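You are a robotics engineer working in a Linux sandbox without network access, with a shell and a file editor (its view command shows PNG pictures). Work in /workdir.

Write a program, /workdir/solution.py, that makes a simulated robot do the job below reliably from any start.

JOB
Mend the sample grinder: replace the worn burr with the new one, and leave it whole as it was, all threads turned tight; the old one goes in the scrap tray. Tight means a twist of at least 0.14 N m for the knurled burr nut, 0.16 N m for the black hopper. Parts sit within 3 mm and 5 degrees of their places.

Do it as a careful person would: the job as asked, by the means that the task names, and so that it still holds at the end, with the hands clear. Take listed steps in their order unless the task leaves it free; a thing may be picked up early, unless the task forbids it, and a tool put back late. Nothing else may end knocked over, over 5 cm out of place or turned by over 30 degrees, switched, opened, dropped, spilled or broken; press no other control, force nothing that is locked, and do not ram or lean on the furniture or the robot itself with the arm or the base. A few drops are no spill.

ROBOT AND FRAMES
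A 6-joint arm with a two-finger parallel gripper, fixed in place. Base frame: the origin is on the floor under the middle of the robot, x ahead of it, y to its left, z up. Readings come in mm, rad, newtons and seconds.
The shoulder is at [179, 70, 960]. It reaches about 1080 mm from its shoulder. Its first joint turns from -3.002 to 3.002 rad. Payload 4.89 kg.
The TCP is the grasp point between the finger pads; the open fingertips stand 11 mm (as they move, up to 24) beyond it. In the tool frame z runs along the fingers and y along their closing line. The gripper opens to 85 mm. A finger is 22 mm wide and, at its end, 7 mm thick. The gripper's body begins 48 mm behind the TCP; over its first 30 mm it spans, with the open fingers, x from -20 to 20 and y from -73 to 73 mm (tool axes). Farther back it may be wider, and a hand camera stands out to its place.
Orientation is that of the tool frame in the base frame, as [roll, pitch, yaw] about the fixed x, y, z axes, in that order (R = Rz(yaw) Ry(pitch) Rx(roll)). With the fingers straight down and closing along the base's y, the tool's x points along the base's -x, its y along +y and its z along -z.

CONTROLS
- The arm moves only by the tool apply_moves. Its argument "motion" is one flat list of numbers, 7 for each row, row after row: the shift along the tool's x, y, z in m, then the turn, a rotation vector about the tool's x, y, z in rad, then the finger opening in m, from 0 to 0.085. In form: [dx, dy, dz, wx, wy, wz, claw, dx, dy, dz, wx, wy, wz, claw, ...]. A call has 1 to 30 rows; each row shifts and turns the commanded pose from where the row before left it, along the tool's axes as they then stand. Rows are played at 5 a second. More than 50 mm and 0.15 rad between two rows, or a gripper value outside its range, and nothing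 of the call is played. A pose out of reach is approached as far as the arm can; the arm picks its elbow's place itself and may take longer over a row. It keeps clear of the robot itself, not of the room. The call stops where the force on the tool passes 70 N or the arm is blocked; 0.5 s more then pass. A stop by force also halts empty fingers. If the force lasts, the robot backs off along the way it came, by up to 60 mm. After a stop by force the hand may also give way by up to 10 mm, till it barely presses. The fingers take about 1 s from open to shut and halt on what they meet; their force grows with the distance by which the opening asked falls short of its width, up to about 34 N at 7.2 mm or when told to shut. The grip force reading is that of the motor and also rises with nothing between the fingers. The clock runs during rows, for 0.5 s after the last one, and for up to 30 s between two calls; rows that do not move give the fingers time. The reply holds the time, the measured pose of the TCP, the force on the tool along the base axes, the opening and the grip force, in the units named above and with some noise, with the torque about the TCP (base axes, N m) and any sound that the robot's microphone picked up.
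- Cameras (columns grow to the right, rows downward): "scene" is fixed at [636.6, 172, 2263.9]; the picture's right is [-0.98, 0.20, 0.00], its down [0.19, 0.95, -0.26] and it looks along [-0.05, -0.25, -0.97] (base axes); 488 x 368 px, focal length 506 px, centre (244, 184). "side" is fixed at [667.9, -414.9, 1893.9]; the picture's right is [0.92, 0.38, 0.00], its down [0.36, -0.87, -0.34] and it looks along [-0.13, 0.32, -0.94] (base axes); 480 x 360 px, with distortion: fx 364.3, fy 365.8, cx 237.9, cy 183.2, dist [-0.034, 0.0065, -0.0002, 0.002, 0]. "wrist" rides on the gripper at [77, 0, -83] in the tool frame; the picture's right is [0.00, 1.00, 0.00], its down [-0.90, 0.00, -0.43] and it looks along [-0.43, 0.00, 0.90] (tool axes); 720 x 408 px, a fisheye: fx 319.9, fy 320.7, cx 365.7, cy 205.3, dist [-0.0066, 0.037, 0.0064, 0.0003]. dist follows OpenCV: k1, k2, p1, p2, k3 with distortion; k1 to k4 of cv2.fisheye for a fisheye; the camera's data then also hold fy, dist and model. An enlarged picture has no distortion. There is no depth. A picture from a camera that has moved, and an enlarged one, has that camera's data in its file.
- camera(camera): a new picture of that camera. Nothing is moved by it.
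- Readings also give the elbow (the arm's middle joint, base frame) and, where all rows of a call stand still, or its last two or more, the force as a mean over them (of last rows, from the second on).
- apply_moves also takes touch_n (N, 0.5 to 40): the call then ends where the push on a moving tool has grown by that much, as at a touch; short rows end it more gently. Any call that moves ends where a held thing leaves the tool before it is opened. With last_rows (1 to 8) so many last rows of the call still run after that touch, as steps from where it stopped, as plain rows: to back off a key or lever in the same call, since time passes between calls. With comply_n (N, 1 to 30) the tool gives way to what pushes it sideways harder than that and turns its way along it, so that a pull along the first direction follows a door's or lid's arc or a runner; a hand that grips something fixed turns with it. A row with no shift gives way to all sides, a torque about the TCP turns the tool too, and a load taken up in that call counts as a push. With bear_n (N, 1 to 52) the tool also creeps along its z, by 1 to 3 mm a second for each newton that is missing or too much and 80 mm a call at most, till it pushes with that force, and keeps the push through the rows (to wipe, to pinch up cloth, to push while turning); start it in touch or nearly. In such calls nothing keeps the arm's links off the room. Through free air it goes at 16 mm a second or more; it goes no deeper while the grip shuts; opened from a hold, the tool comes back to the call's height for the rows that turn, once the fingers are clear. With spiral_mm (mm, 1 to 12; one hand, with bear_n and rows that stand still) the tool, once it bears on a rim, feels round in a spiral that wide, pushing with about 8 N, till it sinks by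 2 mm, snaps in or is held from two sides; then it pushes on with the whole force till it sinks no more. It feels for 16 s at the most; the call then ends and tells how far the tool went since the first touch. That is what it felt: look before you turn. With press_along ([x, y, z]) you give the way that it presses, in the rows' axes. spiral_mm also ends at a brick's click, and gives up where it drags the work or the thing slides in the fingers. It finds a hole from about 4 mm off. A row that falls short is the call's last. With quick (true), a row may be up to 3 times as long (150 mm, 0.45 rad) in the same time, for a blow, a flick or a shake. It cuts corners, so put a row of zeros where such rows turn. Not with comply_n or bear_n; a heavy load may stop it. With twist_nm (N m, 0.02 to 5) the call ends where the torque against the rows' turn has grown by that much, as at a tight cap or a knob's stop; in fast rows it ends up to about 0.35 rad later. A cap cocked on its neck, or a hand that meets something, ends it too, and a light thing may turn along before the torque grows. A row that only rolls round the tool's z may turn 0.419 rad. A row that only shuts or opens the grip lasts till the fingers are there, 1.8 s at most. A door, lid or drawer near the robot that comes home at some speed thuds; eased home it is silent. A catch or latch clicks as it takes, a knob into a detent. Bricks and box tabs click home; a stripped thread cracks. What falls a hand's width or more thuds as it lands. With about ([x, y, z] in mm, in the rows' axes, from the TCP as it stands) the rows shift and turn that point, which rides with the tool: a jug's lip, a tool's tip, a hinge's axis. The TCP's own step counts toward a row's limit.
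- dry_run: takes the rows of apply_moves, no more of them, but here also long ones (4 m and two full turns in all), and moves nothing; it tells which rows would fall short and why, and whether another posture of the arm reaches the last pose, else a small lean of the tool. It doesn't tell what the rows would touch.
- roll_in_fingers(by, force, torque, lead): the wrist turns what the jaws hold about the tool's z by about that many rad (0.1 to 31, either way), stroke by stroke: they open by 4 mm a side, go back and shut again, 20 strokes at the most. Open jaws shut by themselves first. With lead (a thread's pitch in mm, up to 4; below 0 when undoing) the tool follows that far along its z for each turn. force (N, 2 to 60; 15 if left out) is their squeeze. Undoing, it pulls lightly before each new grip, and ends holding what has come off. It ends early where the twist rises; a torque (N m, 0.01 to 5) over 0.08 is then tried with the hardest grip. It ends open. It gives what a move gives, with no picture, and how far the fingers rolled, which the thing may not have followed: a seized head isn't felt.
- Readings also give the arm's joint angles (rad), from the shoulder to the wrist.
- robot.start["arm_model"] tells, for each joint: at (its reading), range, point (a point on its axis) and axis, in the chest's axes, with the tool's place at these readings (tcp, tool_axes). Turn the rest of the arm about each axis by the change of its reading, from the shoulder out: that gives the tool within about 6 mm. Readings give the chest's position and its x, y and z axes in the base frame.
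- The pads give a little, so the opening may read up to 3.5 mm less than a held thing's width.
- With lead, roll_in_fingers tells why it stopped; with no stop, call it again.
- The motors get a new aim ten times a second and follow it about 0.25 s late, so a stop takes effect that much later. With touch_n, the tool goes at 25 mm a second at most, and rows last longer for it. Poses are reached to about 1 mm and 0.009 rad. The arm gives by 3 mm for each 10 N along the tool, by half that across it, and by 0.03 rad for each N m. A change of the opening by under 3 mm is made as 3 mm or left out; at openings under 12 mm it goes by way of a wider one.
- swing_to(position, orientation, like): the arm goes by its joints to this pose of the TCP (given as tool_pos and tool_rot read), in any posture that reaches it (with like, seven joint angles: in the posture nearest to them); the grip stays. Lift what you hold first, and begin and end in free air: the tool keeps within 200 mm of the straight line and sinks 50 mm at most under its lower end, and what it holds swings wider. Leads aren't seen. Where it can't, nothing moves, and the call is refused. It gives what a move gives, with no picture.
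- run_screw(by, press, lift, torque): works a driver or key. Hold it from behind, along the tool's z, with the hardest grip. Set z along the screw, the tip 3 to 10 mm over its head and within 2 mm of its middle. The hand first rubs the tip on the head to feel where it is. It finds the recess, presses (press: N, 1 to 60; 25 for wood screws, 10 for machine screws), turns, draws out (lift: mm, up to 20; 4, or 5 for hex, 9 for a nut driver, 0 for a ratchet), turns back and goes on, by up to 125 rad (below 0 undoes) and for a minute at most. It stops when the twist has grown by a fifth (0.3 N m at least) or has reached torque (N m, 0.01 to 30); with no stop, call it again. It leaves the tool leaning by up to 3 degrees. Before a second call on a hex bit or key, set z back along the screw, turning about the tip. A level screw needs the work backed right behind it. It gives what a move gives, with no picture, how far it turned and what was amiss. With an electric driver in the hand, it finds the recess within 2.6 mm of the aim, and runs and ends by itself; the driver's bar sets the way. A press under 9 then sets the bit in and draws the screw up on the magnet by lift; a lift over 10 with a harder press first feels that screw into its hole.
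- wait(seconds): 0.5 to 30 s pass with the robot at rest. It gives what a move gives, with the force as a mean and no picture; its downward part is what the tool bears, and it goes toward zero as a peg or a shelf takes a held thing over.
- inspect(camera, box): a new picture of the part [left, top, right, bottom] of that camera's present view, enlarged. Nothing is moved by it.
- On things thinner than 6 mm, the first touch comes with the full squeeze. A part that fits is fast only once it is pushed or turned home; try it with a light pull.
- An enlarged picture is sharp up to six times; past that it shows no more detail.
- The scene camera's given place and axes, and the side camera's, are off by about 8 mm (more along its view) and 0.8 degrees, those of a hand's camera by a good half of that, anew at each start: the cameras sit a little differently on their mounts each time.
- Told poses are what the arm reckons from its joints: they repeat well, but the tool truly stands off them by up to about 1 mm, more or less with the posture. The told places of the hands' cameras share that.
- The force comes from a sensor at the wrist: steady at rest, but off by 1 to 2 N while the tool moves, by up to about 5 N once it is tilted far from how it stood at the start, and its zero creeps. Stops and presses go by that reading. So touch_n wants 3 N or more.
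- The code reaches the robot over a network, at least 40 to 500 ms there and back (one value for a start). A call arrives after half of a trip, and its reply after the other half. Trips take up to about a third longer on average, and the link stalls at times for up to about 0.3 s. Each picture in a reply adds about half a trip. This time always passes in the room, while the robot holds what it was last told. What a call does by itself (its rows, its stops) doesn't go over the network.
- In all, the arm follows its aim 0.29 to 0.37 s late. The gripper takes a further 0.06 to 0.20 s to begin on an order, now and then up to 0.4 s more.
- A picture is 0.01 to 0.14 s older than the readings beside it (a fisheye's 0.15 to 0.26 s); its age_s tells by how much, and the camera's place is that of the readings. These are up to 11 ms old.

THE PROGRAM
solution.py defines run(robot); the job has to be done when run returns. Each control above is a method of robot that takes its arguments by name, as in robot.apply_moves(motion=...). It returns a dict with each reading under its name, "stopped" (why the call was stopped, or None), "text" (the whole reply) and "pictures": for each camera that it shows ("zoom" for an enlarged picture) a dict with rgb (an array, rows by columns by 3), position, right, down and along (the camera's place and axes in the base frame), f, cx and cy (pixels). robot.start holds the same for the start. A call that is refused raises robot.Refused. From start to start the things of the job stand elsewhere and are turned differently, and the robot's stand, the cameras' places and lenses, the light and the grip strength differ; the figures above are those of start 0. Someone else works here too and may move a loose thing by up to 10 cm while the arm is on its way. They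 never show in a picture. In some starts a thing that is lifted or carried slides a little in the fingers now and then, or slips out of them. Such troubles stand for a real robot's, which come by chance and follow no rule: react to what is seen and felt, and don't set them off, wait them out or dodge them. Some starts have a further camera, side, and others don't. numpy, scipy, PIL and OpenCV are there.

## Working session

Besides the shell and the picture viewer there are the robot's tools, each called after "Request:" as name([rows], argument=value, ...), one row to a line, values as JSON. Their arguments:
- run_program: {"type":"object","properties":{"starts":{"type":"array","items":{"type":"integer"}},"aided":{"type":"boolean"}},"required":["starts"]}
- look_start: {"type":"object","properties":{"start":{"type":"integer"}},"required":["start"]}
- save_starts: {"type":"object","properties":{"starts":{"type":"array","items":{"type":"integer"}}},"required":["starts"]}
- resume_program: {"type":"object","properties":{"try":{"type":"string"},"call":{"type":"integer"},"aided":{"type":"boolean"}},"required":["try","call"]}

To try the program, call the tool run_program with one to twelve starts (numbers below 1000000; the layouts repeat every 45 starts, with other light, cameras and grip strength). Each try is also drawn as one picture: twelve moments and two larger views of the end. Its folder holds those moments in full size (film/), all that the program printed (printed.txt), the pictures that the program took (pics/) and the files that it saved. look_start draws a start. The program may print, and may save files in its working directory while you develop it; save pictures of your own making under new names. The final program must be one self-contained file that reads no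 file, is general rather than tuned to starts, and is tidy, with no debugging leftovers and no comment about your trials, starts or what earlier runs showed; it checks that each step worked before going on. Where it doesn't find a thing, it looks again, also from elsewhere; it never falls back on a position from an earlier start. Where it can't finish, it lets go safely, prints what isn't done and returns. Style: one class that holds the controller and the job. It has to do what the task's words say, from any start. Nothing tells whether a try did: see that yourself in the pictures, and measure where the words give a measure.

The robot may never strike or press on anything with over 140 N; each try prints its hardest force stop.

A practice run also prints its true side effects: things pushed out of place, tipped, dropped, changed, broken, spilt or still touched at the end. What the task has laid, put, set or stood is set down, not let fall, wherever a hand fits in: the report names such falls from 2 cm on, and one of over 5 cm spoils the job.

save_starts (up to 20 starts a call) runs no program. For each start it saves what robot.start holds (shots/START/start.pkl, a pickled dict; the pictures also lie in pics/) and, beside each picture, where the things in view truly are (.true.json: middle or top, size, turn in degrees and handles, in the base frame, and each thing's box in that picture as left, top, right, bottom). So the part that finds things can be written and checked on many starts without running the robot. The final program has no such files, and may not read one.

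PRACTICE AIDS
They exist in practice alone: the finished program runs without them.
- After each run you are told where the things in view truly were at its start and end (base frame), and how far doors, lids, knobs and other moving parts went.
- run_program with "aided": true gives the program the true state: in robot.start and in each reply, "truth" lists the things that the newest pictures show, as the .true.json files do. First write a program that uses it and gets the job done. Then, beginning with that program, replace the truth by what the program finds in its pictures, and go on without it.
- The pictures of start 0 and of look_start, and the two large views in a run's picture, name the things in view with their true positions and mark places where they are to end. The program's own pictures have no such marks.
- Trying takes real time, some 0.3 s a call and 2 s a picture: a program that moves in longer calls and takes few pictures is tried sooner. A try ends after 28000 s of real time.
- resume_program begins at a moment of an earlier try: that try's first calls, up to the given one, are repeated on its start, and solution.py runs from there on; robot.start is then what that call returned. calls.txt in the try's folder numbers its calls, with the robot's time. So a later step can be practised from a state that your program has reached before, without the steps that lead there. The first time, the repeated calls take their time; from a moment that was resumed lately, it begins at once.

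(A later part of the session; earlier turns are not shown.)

View /workdir/m.png

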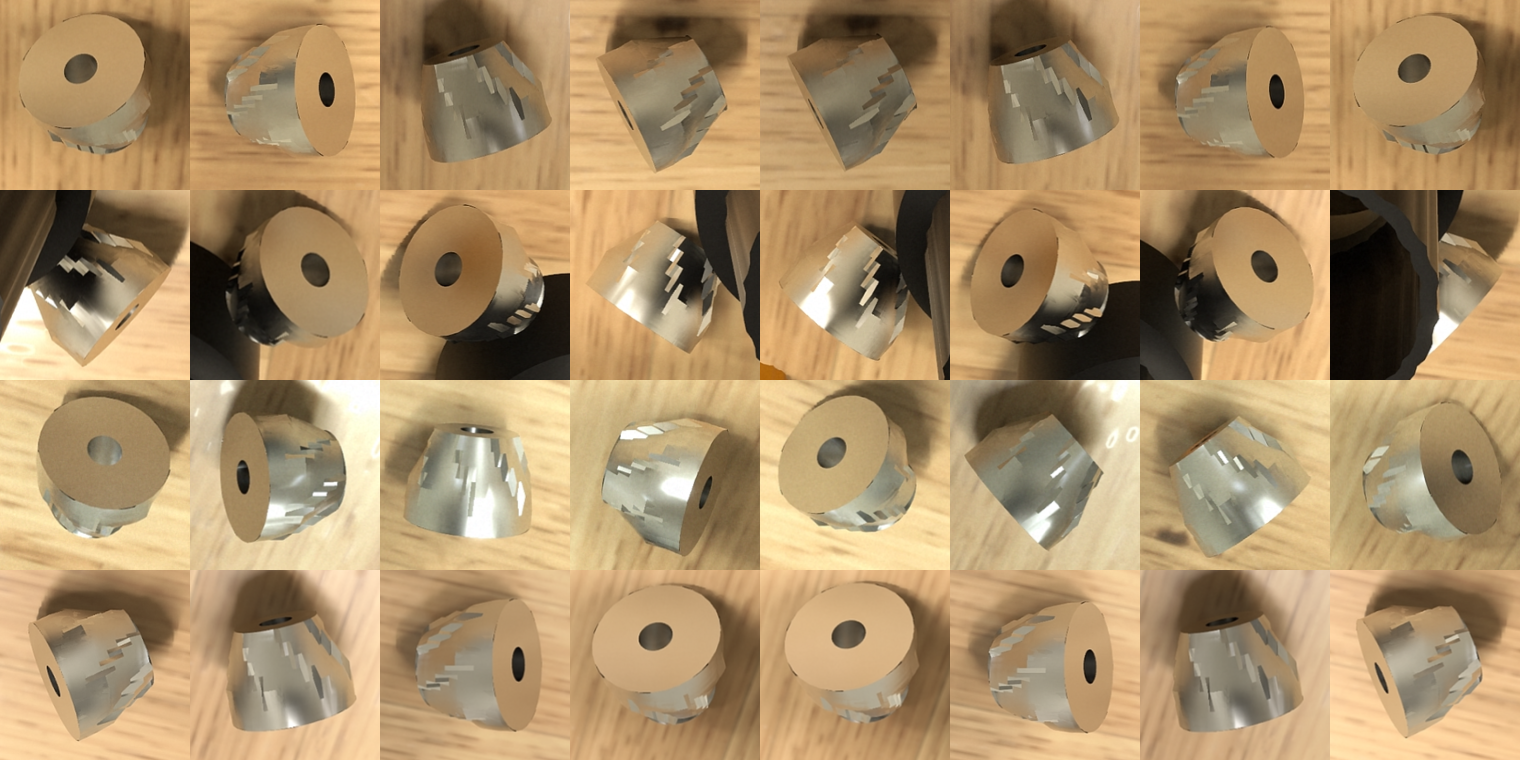

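```bash
cd /workdir && wc -l dev/main.py && sed -n 1,520p dev/main.py
```

```text
1483 dev/main.py
"""Replace the sample grinder's worn burr.

Lengths are in mm, angles in rad, torques in N m. A part's foot is the middle
of its underside, its face the flat ring on its top. The tool's twist is its
turn about the vertical, counted from the direction in which the arm points.
"""
from contextlib import suppress
from types import SimpleNamespace as Record

import cv2
import numpy as np
from scipy.ndimage import maximum_filter1d
from scipy.optimize import least_squares
from scipy.spatial import ConvexHull
from scipy.spatial.transform import Rotation

UP = np.array([0., 0., 1.])

# shape: heights and radii of the outside; radii: edges of the face; bore: inner radius of the underside;
# lying: tilt when on its side; seat: foot over the bench when assembled; grip: TCP over the foot; width: between the fingers;
# thread: length that is screwed; tight, torque: least and aimed twist.
BURR = dict(shape=((0, 16.5), (9.5, 16.5), (24, 11.45)), height=24, outer=16.5, radii=(11.45, 4.35), bore=4.35,
            lying=1.92, seat=143, grip=27.5, width=33, thread=0)
PARTS = {
    'hopper': Record(shape=((0, 35.5), (33, 35.5), (40, 28.6), (85, 28.6)), height=85, outer=35.5, radii=(28.6, 25.6),
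                     bore=32, lying=1.69, seat=136, grip=72, width=57.5, thread=4.5, pitch=2., tight=.16, torque=.24),
    'ring': Record(shape=((0, 26), (32, 26)), height=32, outer=26, radii=(26., 22.), bore=22.7,
                   lying=1.57, seat=135, grip=34, width=52, thread=0),
    'nut': Record(shape=((0, 10.35), (15, 10.35)), height=15, outer=10.35, radii=(10.35, 4.2), bore=4.2,
                  lying=1.57, seat=167, grip=26, width=20.4, thread=7.3, pitch=1.25, tight=.14, torque=.22),
    'worn burr': Record(**BURR),
    'new burr': Record(**BURR),
    'neck': Record(height=11.7, radii=(27.1,), seat=135),
}
SHAFT_TIP = 178
TRAY = Record(length=108, width=83, height=22, floor=4)
WALL = 180  # behind the front edge of the instruction card
BENCH_GUESS = 910
STROKE = 2.75
LEANS = -.45, 1.2  # how far the hand can lean on the bench, with its camera below and above
ATTEMPTS = 6


class GrinderMender:
    """Arm control, vision and the job.

    InterruptedError means that a step went wrong and may be tried again,
    RuntimeError that the job cannot be finished.
    """

    def __init__(self, robot):
        self.robot = robot
        self.troubles = RuntimeError, InterruptedError, robot.Refused
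        self.reading = robot.start
        self.aim = self.tool_pose()
        self.claw = 85.
        self.read_arm_model(robot.start)
        lens = self.make_view(robot.start['pictures']['wrist'], True)
        position, rotation = self.aim
        self.lens = dict(lens, position=(lens['position'] - position) @ rotation, axes=lens['axes'] @ rotation)
        self.mount = np.zeros(6)
        self.bench = BENCH_GUESS
        self.axis = None
        self.wood = None
        self.chart = None
        self.card = None
        self.tray = None
        self.stack = {name: PARTS[name].seat for name in ('worn burr', 'nut', 'ring', 'hopper')}
        self.places = {}
        self.spots = {}
        self.fallen = set()
        self.misses = []
        self.first_views = []
        self.nut_normal = UP
        self.retries = 0
        self.held = None
        self.hold = None

    # ---- Geometry of the arm

    def read_arm_model(self, start):
        model = start['arm_model']
        points, axes = np.array(model['point']), np.array(model['axis'])
        self.base = points[0] + start['chest position']
        self.upper_arm = np.linalg.norm(np.cross(points[3] - points[1], axes[1]))
        self.forearm = np.linalg.norm(np.cross(points[4] - points[3], axes[1]))
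        self.side_offset = (points[6] - points[0]) @ axes[1]
        self.wrist_offset = abs((points[6] - points[4]) @ axes[5])
        self.hand_length = (model['tcp'] - points[5]) @ axes[6]

    def tool_pose(self):
        return (np.array(self.reading['tool_pos'], float),
                Rotation.from_euler('xyz', self.reading['tool_rot']).as_matrix())

    def heading(self, point):
        """The first joint's angle when the wrist stands over this point."""
        x, y, _ = point - self.base
        return np.arctan2(y, x) - np.arcsin(self.side_offset / max(np.hypot(x, y), self.side_offset))

    def wrist_joints(self, position, rotation):
        """The three wrist joints from the hand inward, and the normal of the arm's plane."""
        last = position - self.hand_length * rotation[:, 2]
        heading = self.heading(last)
        normal = np.array([-np.sin(heading), np.cos(heading), 0])
        middle = last - self.wrist_offset * self.unit(np.cross(rotation[:, 2], normal))
        return last, middle, middle - self.side_offset * normal, normal

    def within_reach(self, position, rotation, pivot=None):
        """The pose, leaned outward about a point of the tool as far as the arm's length demands."""
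        if pivot is None:
            pivot = self.hold.foot if self.held else np.zeros(3)
        fixed = position + rotation @ pivot
        for _ in range(200):
            *_, first, normal = self.wrist_joints(position, rotation)
            if np.linalg.norm(first - self.base) <= self.upper_arm + self.forearm - 4.5:
                break
            rotation = Rotation.from_rotvec(-.004 * normal).as_matrix() @ rotation
            position = fixed - rotation @ pivot
        return position, rotation

    @staticmethod
    def unit(vector):
        return vector / (np.linalg.norm(vector, axis=-1, keepdims=True) + 1e-12)

    @classmethod
    def swing(cls, start, end):
        """The rotation vector of the least turn from one direction to another."""
        axis = np.cross(start, end) + [1e-8, 0, 0]
        return cls.unit(axis) * np.arctan2(np.linalg.norm(axis), start @ end)

    @staticmethod
    def orient(yaw, lean=(0, 0, 0)):
        return (Rotation.from_rotvec(lean) * Rotation.from_euler('xyz', [np.pi, 0, np.pi + yaw])).as_matrix()

    def yaw_and_lean(self, position, rotation):
        lean = self.swing(-UP, rotation[:, 2])
        ahead = Rotation.from_rotvec(-lean).apply(-rotation[:, 0])
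        heading = self.heading(position)
        return heading + (np.arctan2(ahead[1], ahead[0]) - heading + np.pi) % (2 * np.pi) - np.pi, lean

    def twist(self):
        return self.yaw_and_lean(*self.aim)[0] - self.heading(self.aim[0])

    # ---- Keeping clear

    def obstacles(self, ignore):
        """Upright cylinders as x, y, radius and height over the bench."""
        things = [[*foot[:2], PARTS[name].outer, foot[2] - self.bench + PARTS[name].height]
                  for name, foot in self.places.items() if name != ignore]
        if self.axis is not None:
            things += [[*self.axis[:2], radius, height] for radius, height in
                       ((120, 10), (85, 118), (54, 138), (36, self.stack_height()))]
        return np.array(things).reshape(-1, 4)

    def off_tray(self, points):
        """How far points are outside the tray's wall, seen from above."""
        x, y, _ = np.moveaxis(np.abs((points - self.tray.centre) @ self.tray.axes), -1, 0)
        return np.maximum(x - TRAY.length / 2, y - TRAY.width / 2)

    def at_grinder(self, point):
        return np.linalg.norm((point - self.axis)[:2]) < 70

    def stack_height(self):
        return max([SHAFT_TIP] + [height + PARTS[name].height for name, height in self.stack.items()])

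    def body(self, position, rotation, claw):
        """Spheres that cover the hand, its load, the wrist and the forearm."""
        spheres = [[0, 0, z, 44] for z in (-100, -140, -180)] + [[77, y, -92, 24] for y in (-10, 10)]
        for side in (-1, 1):
            spheres += [[0, side * (claw / 2 + 2), 12, 11], [0, side * (claw / 2 + 7), -15, 14],
                        [0, side * (claw / 4 + 32), -45, 21], [0, side * 38, -70, 22]]
        if self.held:
            spheres += [[*point, 0] for point in self.hold.rims]
        spheres = np.array(spheres, float)
        last, middle, first, normal = self.wrist_joints(position, rotation)
        span = np.linalg.norm(first - self.base)
        along = (span ** 2 + self.upper_arm ** 2 - self.forearm ** 2) / (2 * span)
        toward = (first - self.base) / span
        elbow = self.base + along * toward + np.sqrt(max(self.upper_arm ** 2 - along ** 2, 0)) * np.cross(toward, normal)
        arm = [last, middle, (middle + first) / 2] + [first + share * (elbow - first) for share in (0, .2, .4, .6)]
        return np.vstack([position + spheres[:, :3] @ rotation.T, arm]), np.r_[spheres[:, 3], np.full(len(arm), 55)]

    def gaps(self, position, rotation, claw=None, ignore=None, lift=0.):
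        """The least distance of the robot from the bench and from each obstacle, for one lift or an array of them."""
        centres, radii = self.body(position, rotation, self.claw if claw is None else claw)
        heights = centres[:, 2] - self.bench + np.array(lift)[..., None]
        gaps = [heights] + [np.maximum(np.hypot(*(centres[:, :2] - [x, y]).T) - radius, heights - height)
                            for x, y, radius, height in self.obstacles(ignore)]
        if self.tray is not None:
            gaps.append(np.maximum(self.off_tray(centres) * np.sign(self.off_tray(position)), heights - TRAY.height))
        if self.card is not None:
            along, behind, _ = ((centres - self.card.centre) @ self.card.axes).T
            slope = .94 * (np.abs(behind - 96) - 96 + .36 * heights)
            gaps += [np.maximum(np.maximum(slope, np.abs(along) - 225), heights - 267), WALL - behind + 0 * heights]
        return np.moveaxis((np.array(gaps) - radii).min(-1), 0, -1)

    def crowding(self, position, rotation, claw=None, ignore=None):
        bench, *others = self.gaps(position, rotation, claw, ignore)
        others = np.array(others)
        return np.sum(np.minimum(others - 25, 0) ** 2 + 40 * np.minimum(others - 3, 0) ** 2) + 100 * min(bench + 2, 0) ** 2

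    # ---- Moving

    def play(self, rows, **options):
        """Play rows of shift and turn. Returns the reason for a stop, if there was one."""
        shifts, turns = zip(*rows)
        rows = list(zip(np.diff(np.cumsum([np.zeros(3), *shifts], 0).round(1), axis=0), turns))
        for first in range(0, len(rows), 30):
            chunk = rows[first:first + 30]
            motion = [float(value) for shift, turn in chunk for value in (*(shift / 1000), *turn, self.claw / 1000)]
            self.reading = self.robot.apply_moves(motion=motion, **options)
            self.follow(chunk)
            if self.held and self.reading['opening'] < PARTS[self.held].width - 6:
                name, self.held = self.held, None
                self.lose(name, self.aim[0])
                raise InterruptedError(f'the {name} slipped out of the fingers')
            if self.reading['stopped']:
                if not options:
                    raise InterruptedError(self.reading['stopped'])
                return self.reading['stopped']
        return None

    def follow(self, rows):
        """Keep track of the commanded pose, from which the next rows start."""
        position, rotation = self.aim
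        reached, turned = self.tool_pose()
        trail = [self.aim]
        for shift, turn in rows:
            trail += [(position + rotation @ shift * share, rotation @ Rotation.from_rotvec(turn * share).as_matrix())
                      for share in (.25, .5, .75, 1)]
            position, rotation = trail[-1]
        if self.reading['stopped']:
            position, rotation = min(trail, key=lambda pose: np.linalg.norm(pose[0] - reached)
                                     + 50 * np.linalg.norm(pose[1] - turned))
        if (np.linalg.norm(reached - position) > 5 or np.linalg.norm(turned - rotation) > .06
                or 'now the measured one' in self.reading['text']):
            position, rotation = reached, turned
        elif not self.reading['stopped'] and np.linalg.norm(sum(shift for shift, _ in rows)) > 20:
            position = position + .35 * (reached - position)
            rotation = rotation @ Rotation.from_rotvec(.35 * Rotation.from_matrix(rotation.T @ turned).as_rotvec()).as_matrix()
        self.aim = position, rotation

    @staticmethod
    def pause(count):
        return [(np.zeros(3), np.zeros(3))] * count

    def path(self, start, end, pace, extra=0):
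        """Poses along a straight line, no farther apart than the pace."""
        (yaw0, lean0), (yaw1, lean1) = self.yaw_and_lean(*start), self.yaw_and_lean(*end)
        turn = np.hypot(yaw1 - yaw0, np.linalg.norm(lean1 - lean0))
        count = int(max(np.linalg.norm(end[0] - start[0]) / pace, turn / .135)) + 1 + extra
        return [self.within_reach(start[0] + share * (end[0] - start[0]),
                                  self.orient(yaw0 + share * (yaw1 - yaw0), lean0 + share * (lean1 - lean0)))
                for share in np.linspace(0, 1, count + 1)[1:]]

    def rows_between(self, start, end, pace):
        for extra in range(100):
            poses = [start] + self.path(start, end, pace, extra)
            rows = [((p1 - p0) @ r0, Rotation.from_matrix(r0.T @ r1).as_rotvec())
                    for (p0, r0), (p1, r1) in zip(poses, poses[1:])]
            if all(np.linalg.norm(shift) < 49 and np.linalg.norm(turn) < .148 for shift, turn in rows):
                break
        return rows, poses[-1]

    def glide(self, *poses, pace=40., rest=0, **options):
        """Move in straight lines through the poses."""
        rows, start = [], self.aim
        for pose in poses:
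            leg, start = self.rows_between(start, self.within_reach(*pose), pace)
            rows += leg
        return self.play(rows + self.pause(rest), **options)

    def route(self, *corners):
        """A way from the present pose through others that goes over what is in the way.

        A load stays low, but above the tray, and so high that the fingers would pass over it if it fell.
        """
        poses = [self.aim]
        for corner in corners:
            poses += self.path(poses[-1], corner, 25. if self.held else 38.)
        margins = np.clip(np.minimum(self.gaps(*poses[0]), self.gaps(*poses[-1])) - 1, 3, 15)
        levels = self.bench + np.arange(450, 0, -5.)
        blocked = [(self.gaps(*pose, lift=levels - pose[0][2]) < margins).any(-1) for pose in poses]
        heights = maximum_filter1d([levels[flags].max(initial=self.bench) + 5 for flags in blocked], 3)
        if self.held:
            part = PARTS[self.held]
            least = max(TRAY.height + 5, part.height - part.grip + 25)
            heights = np.maximum(heights, [self.bench + least - (self.hold.rims @ r[2]).min() for _, r in poses])
        route = [(np.r_[p[:2], height if self.held and 0 < index < len(poses) - 1 else max(height, p[2])], r)
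                 for index, ((p, r), height) in enumerate(zip(poses, heights))]
        return route + poses[-1:]

    def risk(self, route):
        """What is at stake on a route: the longer, the higher and the nearer to the bench's edge or the tray, the more."""
        points = np.array([position for position, _ in [self.aim] + route])
        middles = (points[1:] + points[:-1]) / 2
        falls = middles[:, 2] - self.bench - PARTS[self.held].grip
        lengths = np.maximum(np.linalg.norm(np.diff(points, axis=0), axis=1), 25)
        return np.sum(lengths * (falls ** 2 + 600) * np.exp(-self.inland(middles) / 120) * (1 + 3 * (self.off_tray(middles) < 25)))

    def travel(self, position, rotation):
        """Move to a pose and come to rest. A load takes the safest of several ways."""
        end = self.within_reach(position, rotation)
        route = self.route(end)
        if self.held and np.linalg.norm((end[0] - self.aim[0])[:2]) > 90:
            poses = self.path(self.aim, end, 50.)
            halfway = poses[len(poses) // 2]
            detours = [self.route((np.r_[point[:2], halfway[0][2]], halfway[1]), end)
                       for point in self.axis + self.circle(165, 0, 12) if np.hypot(*(point - self.base)[:2]) < 840]
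            route = min([route] + detours, key=self.risk)
        self.glide(*route, pace=26. if self.held else 40., rest=2)

    def rise(self, height, pace=15.):
        self.glide((self.aim[0] + height * UP, self.aim[1]), pace=pace)

    def feel(self, position, rotation, force=4.):
        """Move slowly to a pose. Returns whether something was touched on the way."""
        return bool(self.glide((position, rotation), pace=2.5, touch_n=force))

    def roll(self, angle, pitch=0., pace=.4, **options):
        """Turn about the tool's axis, clockwise from above, following a thread's pitch."""
        count = int(abs(angle) / pace) + 1
        step = angle / count
        return self.play([(UP * pitch * step / (2 * np.pi), UP * step)] * count, **options)

    def set_claw(self, opening):
        self.claw = float(np.clip(opening, 0, 85))
        self.play(self.pause(2))

    def grip(self, name):
        part = PARTS[name]
        self.set_claw(part.width - 9)
        if not part.width - 4 < self.reading['opening'] < 2 * part.outer + 4:
            raise InterruptedError(f'the fingers did not get hold of the {name}')

    def release(self, name):
        self.held = None
        self.set_claw(max(PARTS[name].width, self.reading['opening']) + 16)

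    def lose(self, name, point):
        """Note that a part lies somewhere below a point, in an unknown pose."""
        self.stack.pop(name, None)
        self.places[name] = self.on_bench(point, self.stack_height() * self.at_grinder(point))
        self.fallen.add(name)

    # ---- Pictures

    @staticmethod
    def make_view(picture, on_hand):
        rgb = picture['rgb'].astype(np.float32)
        axes = Rotation.from_matrix([picture['right'], picture['down'], picture['along']]).as_matrix()
        return dict(picture, rgb=rgb, tone=np.sqrt(rgb + 4), axes=axes, on_hand=on_hand)

    def snapshot(self, camera='wrist'):
        return dict(self.make_view(self.robot.camera(camera=camera)['pictures'][camera], camera == 'wrist'), pose=self.aim)

    def close_up(self, centre, radius):
        """An enlarged wrist picture of a level disc, or None if that is out of view."""
        position, rotation = self.tool_pose()
        lens = dict(self.lens, position=position + rotation @ self.lens['position'], axes=self.lens['axes'] @ rotation.T)
        pixels = self.project(lens, centre + self.circle(radius, 0))
        size = lens['rgb'].shape[1::-1]
        low, high = np.clip([pixels.min(0) - 4, pixels.max(0) + 4], 0, size).astype(int)
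        if (high - low).min() < 20:
            return None
        box = [int(value) for value in (*low, *high)]
        return self.make_view(self.robot.inspect(camera='wrist', box=box)['pictures']['zoom'], True)

    def camera_pose(self, view, mount=None):
        if not view['on_hand']:
            return view['position'], view['axes']
        mount = self.mount if mount is None else mount
        return view['position'] + mount[:3] @ view['axes'], Rotation.from_rotvec(mount[3:]).as_matrix() @ view['axes']

    def project(self, view, points):
        origin, axes = self.camera_pose(view)
        x, y, z = np.moveaxis((points - origin) @ axes.T, -1, 0)
        off_axis = np.hypot(x, y) + 1e-9
        k = view.get('dist', np.zeros(4))
        if view.get('model') == 'fisheye':
            angle = np.arctan2(off_axis, z)
            scale = angle * np.polyval([k[3], k[2], k[1], k[0], 1], angle ** 2) / off_axis
        else:
            z = np.maximum(z, 1.)
            scale = np.polyval([k[1], k[0], 1], np.minimum(off_axis / z, 1.5) ** 2) / z
        return np.stack([view['cx'] + view['f'] * scale * x, view['cy'] + view.get('fy', view['f']) * scale * y], -1) - .5

    def sample(self, view, points, layer='rgb'):
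        """A picture's values at a 2D array of points in space, and which of them it shows."""
        pixels = self.project(view, points).astype(np.float32)
        height, width = view['rgb'].shape[:2]
        seen = ((pixels > 1) & (pixels < [width - 2, height - 2])).all(-1)
        return cv2.remap(view[layer], pixels, None, cv2.INTER_LINEAR, borderMode=cv2.BORDER_REPLICATE), seen

    @staticmethod
    def circle(radius, height, count=8):
        angles = np.linspace(0, 2 * np.pi, count, endpoint=False)
        return np.stack([radius * np.cos(angles), radius * np.sin(angles), np.full(count, float(height))], -1)

    @classmethod
    def grid(cls, centre, half, step, normal=UP):
        ticks = np.arange(-round(half / step), round(half / step) + 1) * step
        x, y = np.meshgrid(ticks, ticks)
        return centre + np.stack([x, y, 0 * x], -1) @ Rotation.from_rotvec(cls.swing(UP, normal)).as_matrix().T

    @classmethod
    def rims(cls, name, normal, count=8):
        """Circles round the outside of a part whose foot is at the origin."""
        circles = np.array([cls.circle(radius, height, count) for height, radius in PARTS[name].shape])
        return circles @ Rotation.from_rotvec(cls.swing(UP, normal)).as_matrix().T

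    @staticmethod
    def peaks(score, points, count, spacing, least):
        score, found = score.copy(), []
        while len(found) < count and score.max() > least:
            found.append(points[np.unravel_index(score.argmax(), score.shape)])
            score[np.linalg.norm(points - found[-1], axis=-1) < spacing] = -np.inf
        return found

    def on_bench(self, point, height=0.):
        return np.r_[point[:2], self.bench + height]

    # ---- Round faces

    @staticmethod
    def edges(tone):
        """A picture's edges as complex numbers: their size is 0 to 1, their angle twice that of the edge."""
        tone = cv2.GaussianBlur(tone, (0, 0), 1.)
        dx, dy = (np.atleast_3d(cv2.Sobel(tone, -1, *order, scale=1 / 8)) for order in ((1, 0), (0, 1)))
        return ((dx + 1j * dy) ** 2).sum(-1) / ((dx ** 2 + dy ** 2).sum(-1) + .02)

    def seen_edges(self, view, points):
        tone, seen = self.sample(view, points, 'tone')
        return self.edges(tone) * seen

    @staticmethod
    def agreement(edges, pattern):
        return sum(cv2.filter2D(share(edges).astype(np.float32), -1, share(pattern), borderType=cv2.BORDER_CONSTANT)
                   for share in (np.real, np.imag))

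    def roundness(self, view, radii, points):
        """For each grid point, how well the picture's edges follow circles about it (0 to 1)."""
        step = np.linalg.norm(points[0, 1] - points[0, 0])
        x, y, _ = np.moveaxis(self.grid(0, max(radii) + 3 * step, step), -1, 0)
        bands = [np.exp(-.5 * ((np.hypot(x, y) - radius) / (.8 * step)) ** 2) for radius in radii]
        pattern = np.mean([band / band.sum() for band in bands], 0) * np.exp(2j * np.arctan2(y, x))
        return self.agreement(self.seen_edges(view, points), pattern)

    def rim_rays(self, view, rims, centre, normal, width):
        """Rays from the camera to the strongest edges near a part's rims, with each one's radius and depth."""
        origin, axes = self.camera_pose(view)
        spokes = Rotation.from_rotvec(self.swing(UP, normal)).apply(self.circle(1, 0, 120))
        toward = self.unit(np.cross(normal, np.cross(origin - centre, normal)))
        offsets = np.linspace(-1.3, 1.3, 53) * width
        rays, found = [], []
        for radius, depth, between_pads in rims:
            shown = spokes[((depth == 0) | (spokes @ toward > .6)) & (between_pads * np.abs(spokes @ axes[0]) < .85)]
            middle = centre - depth * normal
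            tone, seen = self.sample(view, middle + shown[:, None] * (radius + offsets)[:, None], 'tone')
            tone = cv2.GaussianBlur(tone, (0, 0), sigmaX=.14 / (offsets[1] - offsets[0]), sigmaY=.3)
            slope = np.linalg.norm(np.gradient(tone, offsets, axis=1), axis=-1)
            best = (slope * np.exp(-.5 * (offsets / width) ** 2))[:, 2:-2].argmax(1) + 2
            found.append(seen.all(1) & (slope[np.arange(len(best)), best] > .5))
            points = middle + shown * (radius + offsets[best])[:, None]
            rays.append(np.c_[points - origin, np.tile([radius, depth], (len(points), 1))][found[-1]])
        return np.vstack(rays), np.concatenate(found).mean()

    def fit_face(self, view, rims, centre, normal, free_tilt):
        """Fit rims to the edges. Returns the face's centre, its normal and the share of the rims that was seen."""
        origin = self.camera_pose(view)[0]
        state = np.r_[centre, normal[:2] / normal[2]]
        tolerance = .4 + .008 * rims[0][0]

        def misfit(values):
            full = np.r_[values, state[len(values):], 1]
            axis = self.unit(full[3:])
            middles = full[:3] - origin - rays[:, 4:] * axis
            hits = rays[:, :3] * (middles @ axis / (rays[:, :3] @ axis))[:, None]
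            return np.linalg.norm(hits - middles, axis=1) - rays[:, 3]

        for width, free in zip((1.4, 1.2, 1., .9), (3, 5, 5, 5) if free_tilt else (3, 3, 3)):
            rays, found = self.rim_rays(view, rims, centre, normal, width)
            if len(rays) < 60:
                return centre, normal, 0.
            fit = least_squares(misfit, state[:free], loss='cauchy', f_scale=tolerance, x_scale=[1, 1, 1, .02, .02][:free])
            state[:free] = fit.x
            centre, normal = state[:3].copy(), self.unit(np.r_[state[3:], 1])
        return centre, normal, found * np.mean(np.abs(fit.fun) < tolerance)

    def colour_fits(self, view, name, centre, normal):
        """Whether a face is brass, red, rust or steel as it should be, judged against the wood. Glare passes."""
        if self.wood is None or name in ('hopper', 'neck'):
            return True
        ring = Rotation.from_rotvec(self.swing(UP, normal)).apply(self.circle(np.mean(PARTS[name].radii), 0, 24))
        rgb = self.sample(view, centre + ring[None])[0][0]
        if np.median(rgb[:, :2]) > 250:
            return True
        red, yellow, _ = (self.hue(rgb) - self.wood).T
        return {'nut': np.percentile(yellow - red, 80) > .25,
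                'ring': np.percentile(red - yellow, 70) > .3,
                'worn burr': np.median(red) > .12 and np.median(yellow - red) < .25,
                'new burr': np.median(red + yellow) < -.1}[name]

    def measure(self, name, foot, search=8., lifts=(0,), normals=(UP,), free_tilt=False, on_shaft=False):
        """Measure a part near a guess in an enlarged picture. Returns None if it is not there."""
        part = PARTS[name]
        radius = part.radii[0]
        radii = (radius,) if on_shaft else part.radii
        guess = foot + part.height * normals[0]
        view = self.close_up(guess, radius + max(search, 6) + 2)
        if view is None:
            return None
        origin = self.camera_pose(view)[0]
        options = []
        for normal in normals:
            for lift in lifts:
                middle = guess + (origin - guess) * lift / (origin - guess)[2]
                points = self.grid(middle, radius + search + 2, .4 + .004 * radius, normal)
                score = self.roundness(view, radii, points) * (np.linalg.norm(points - middle, axis=-1) <= search)
                options.append((score.max(), points[np.unravel_index(score.argmax(), score.shape)], normal))
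```

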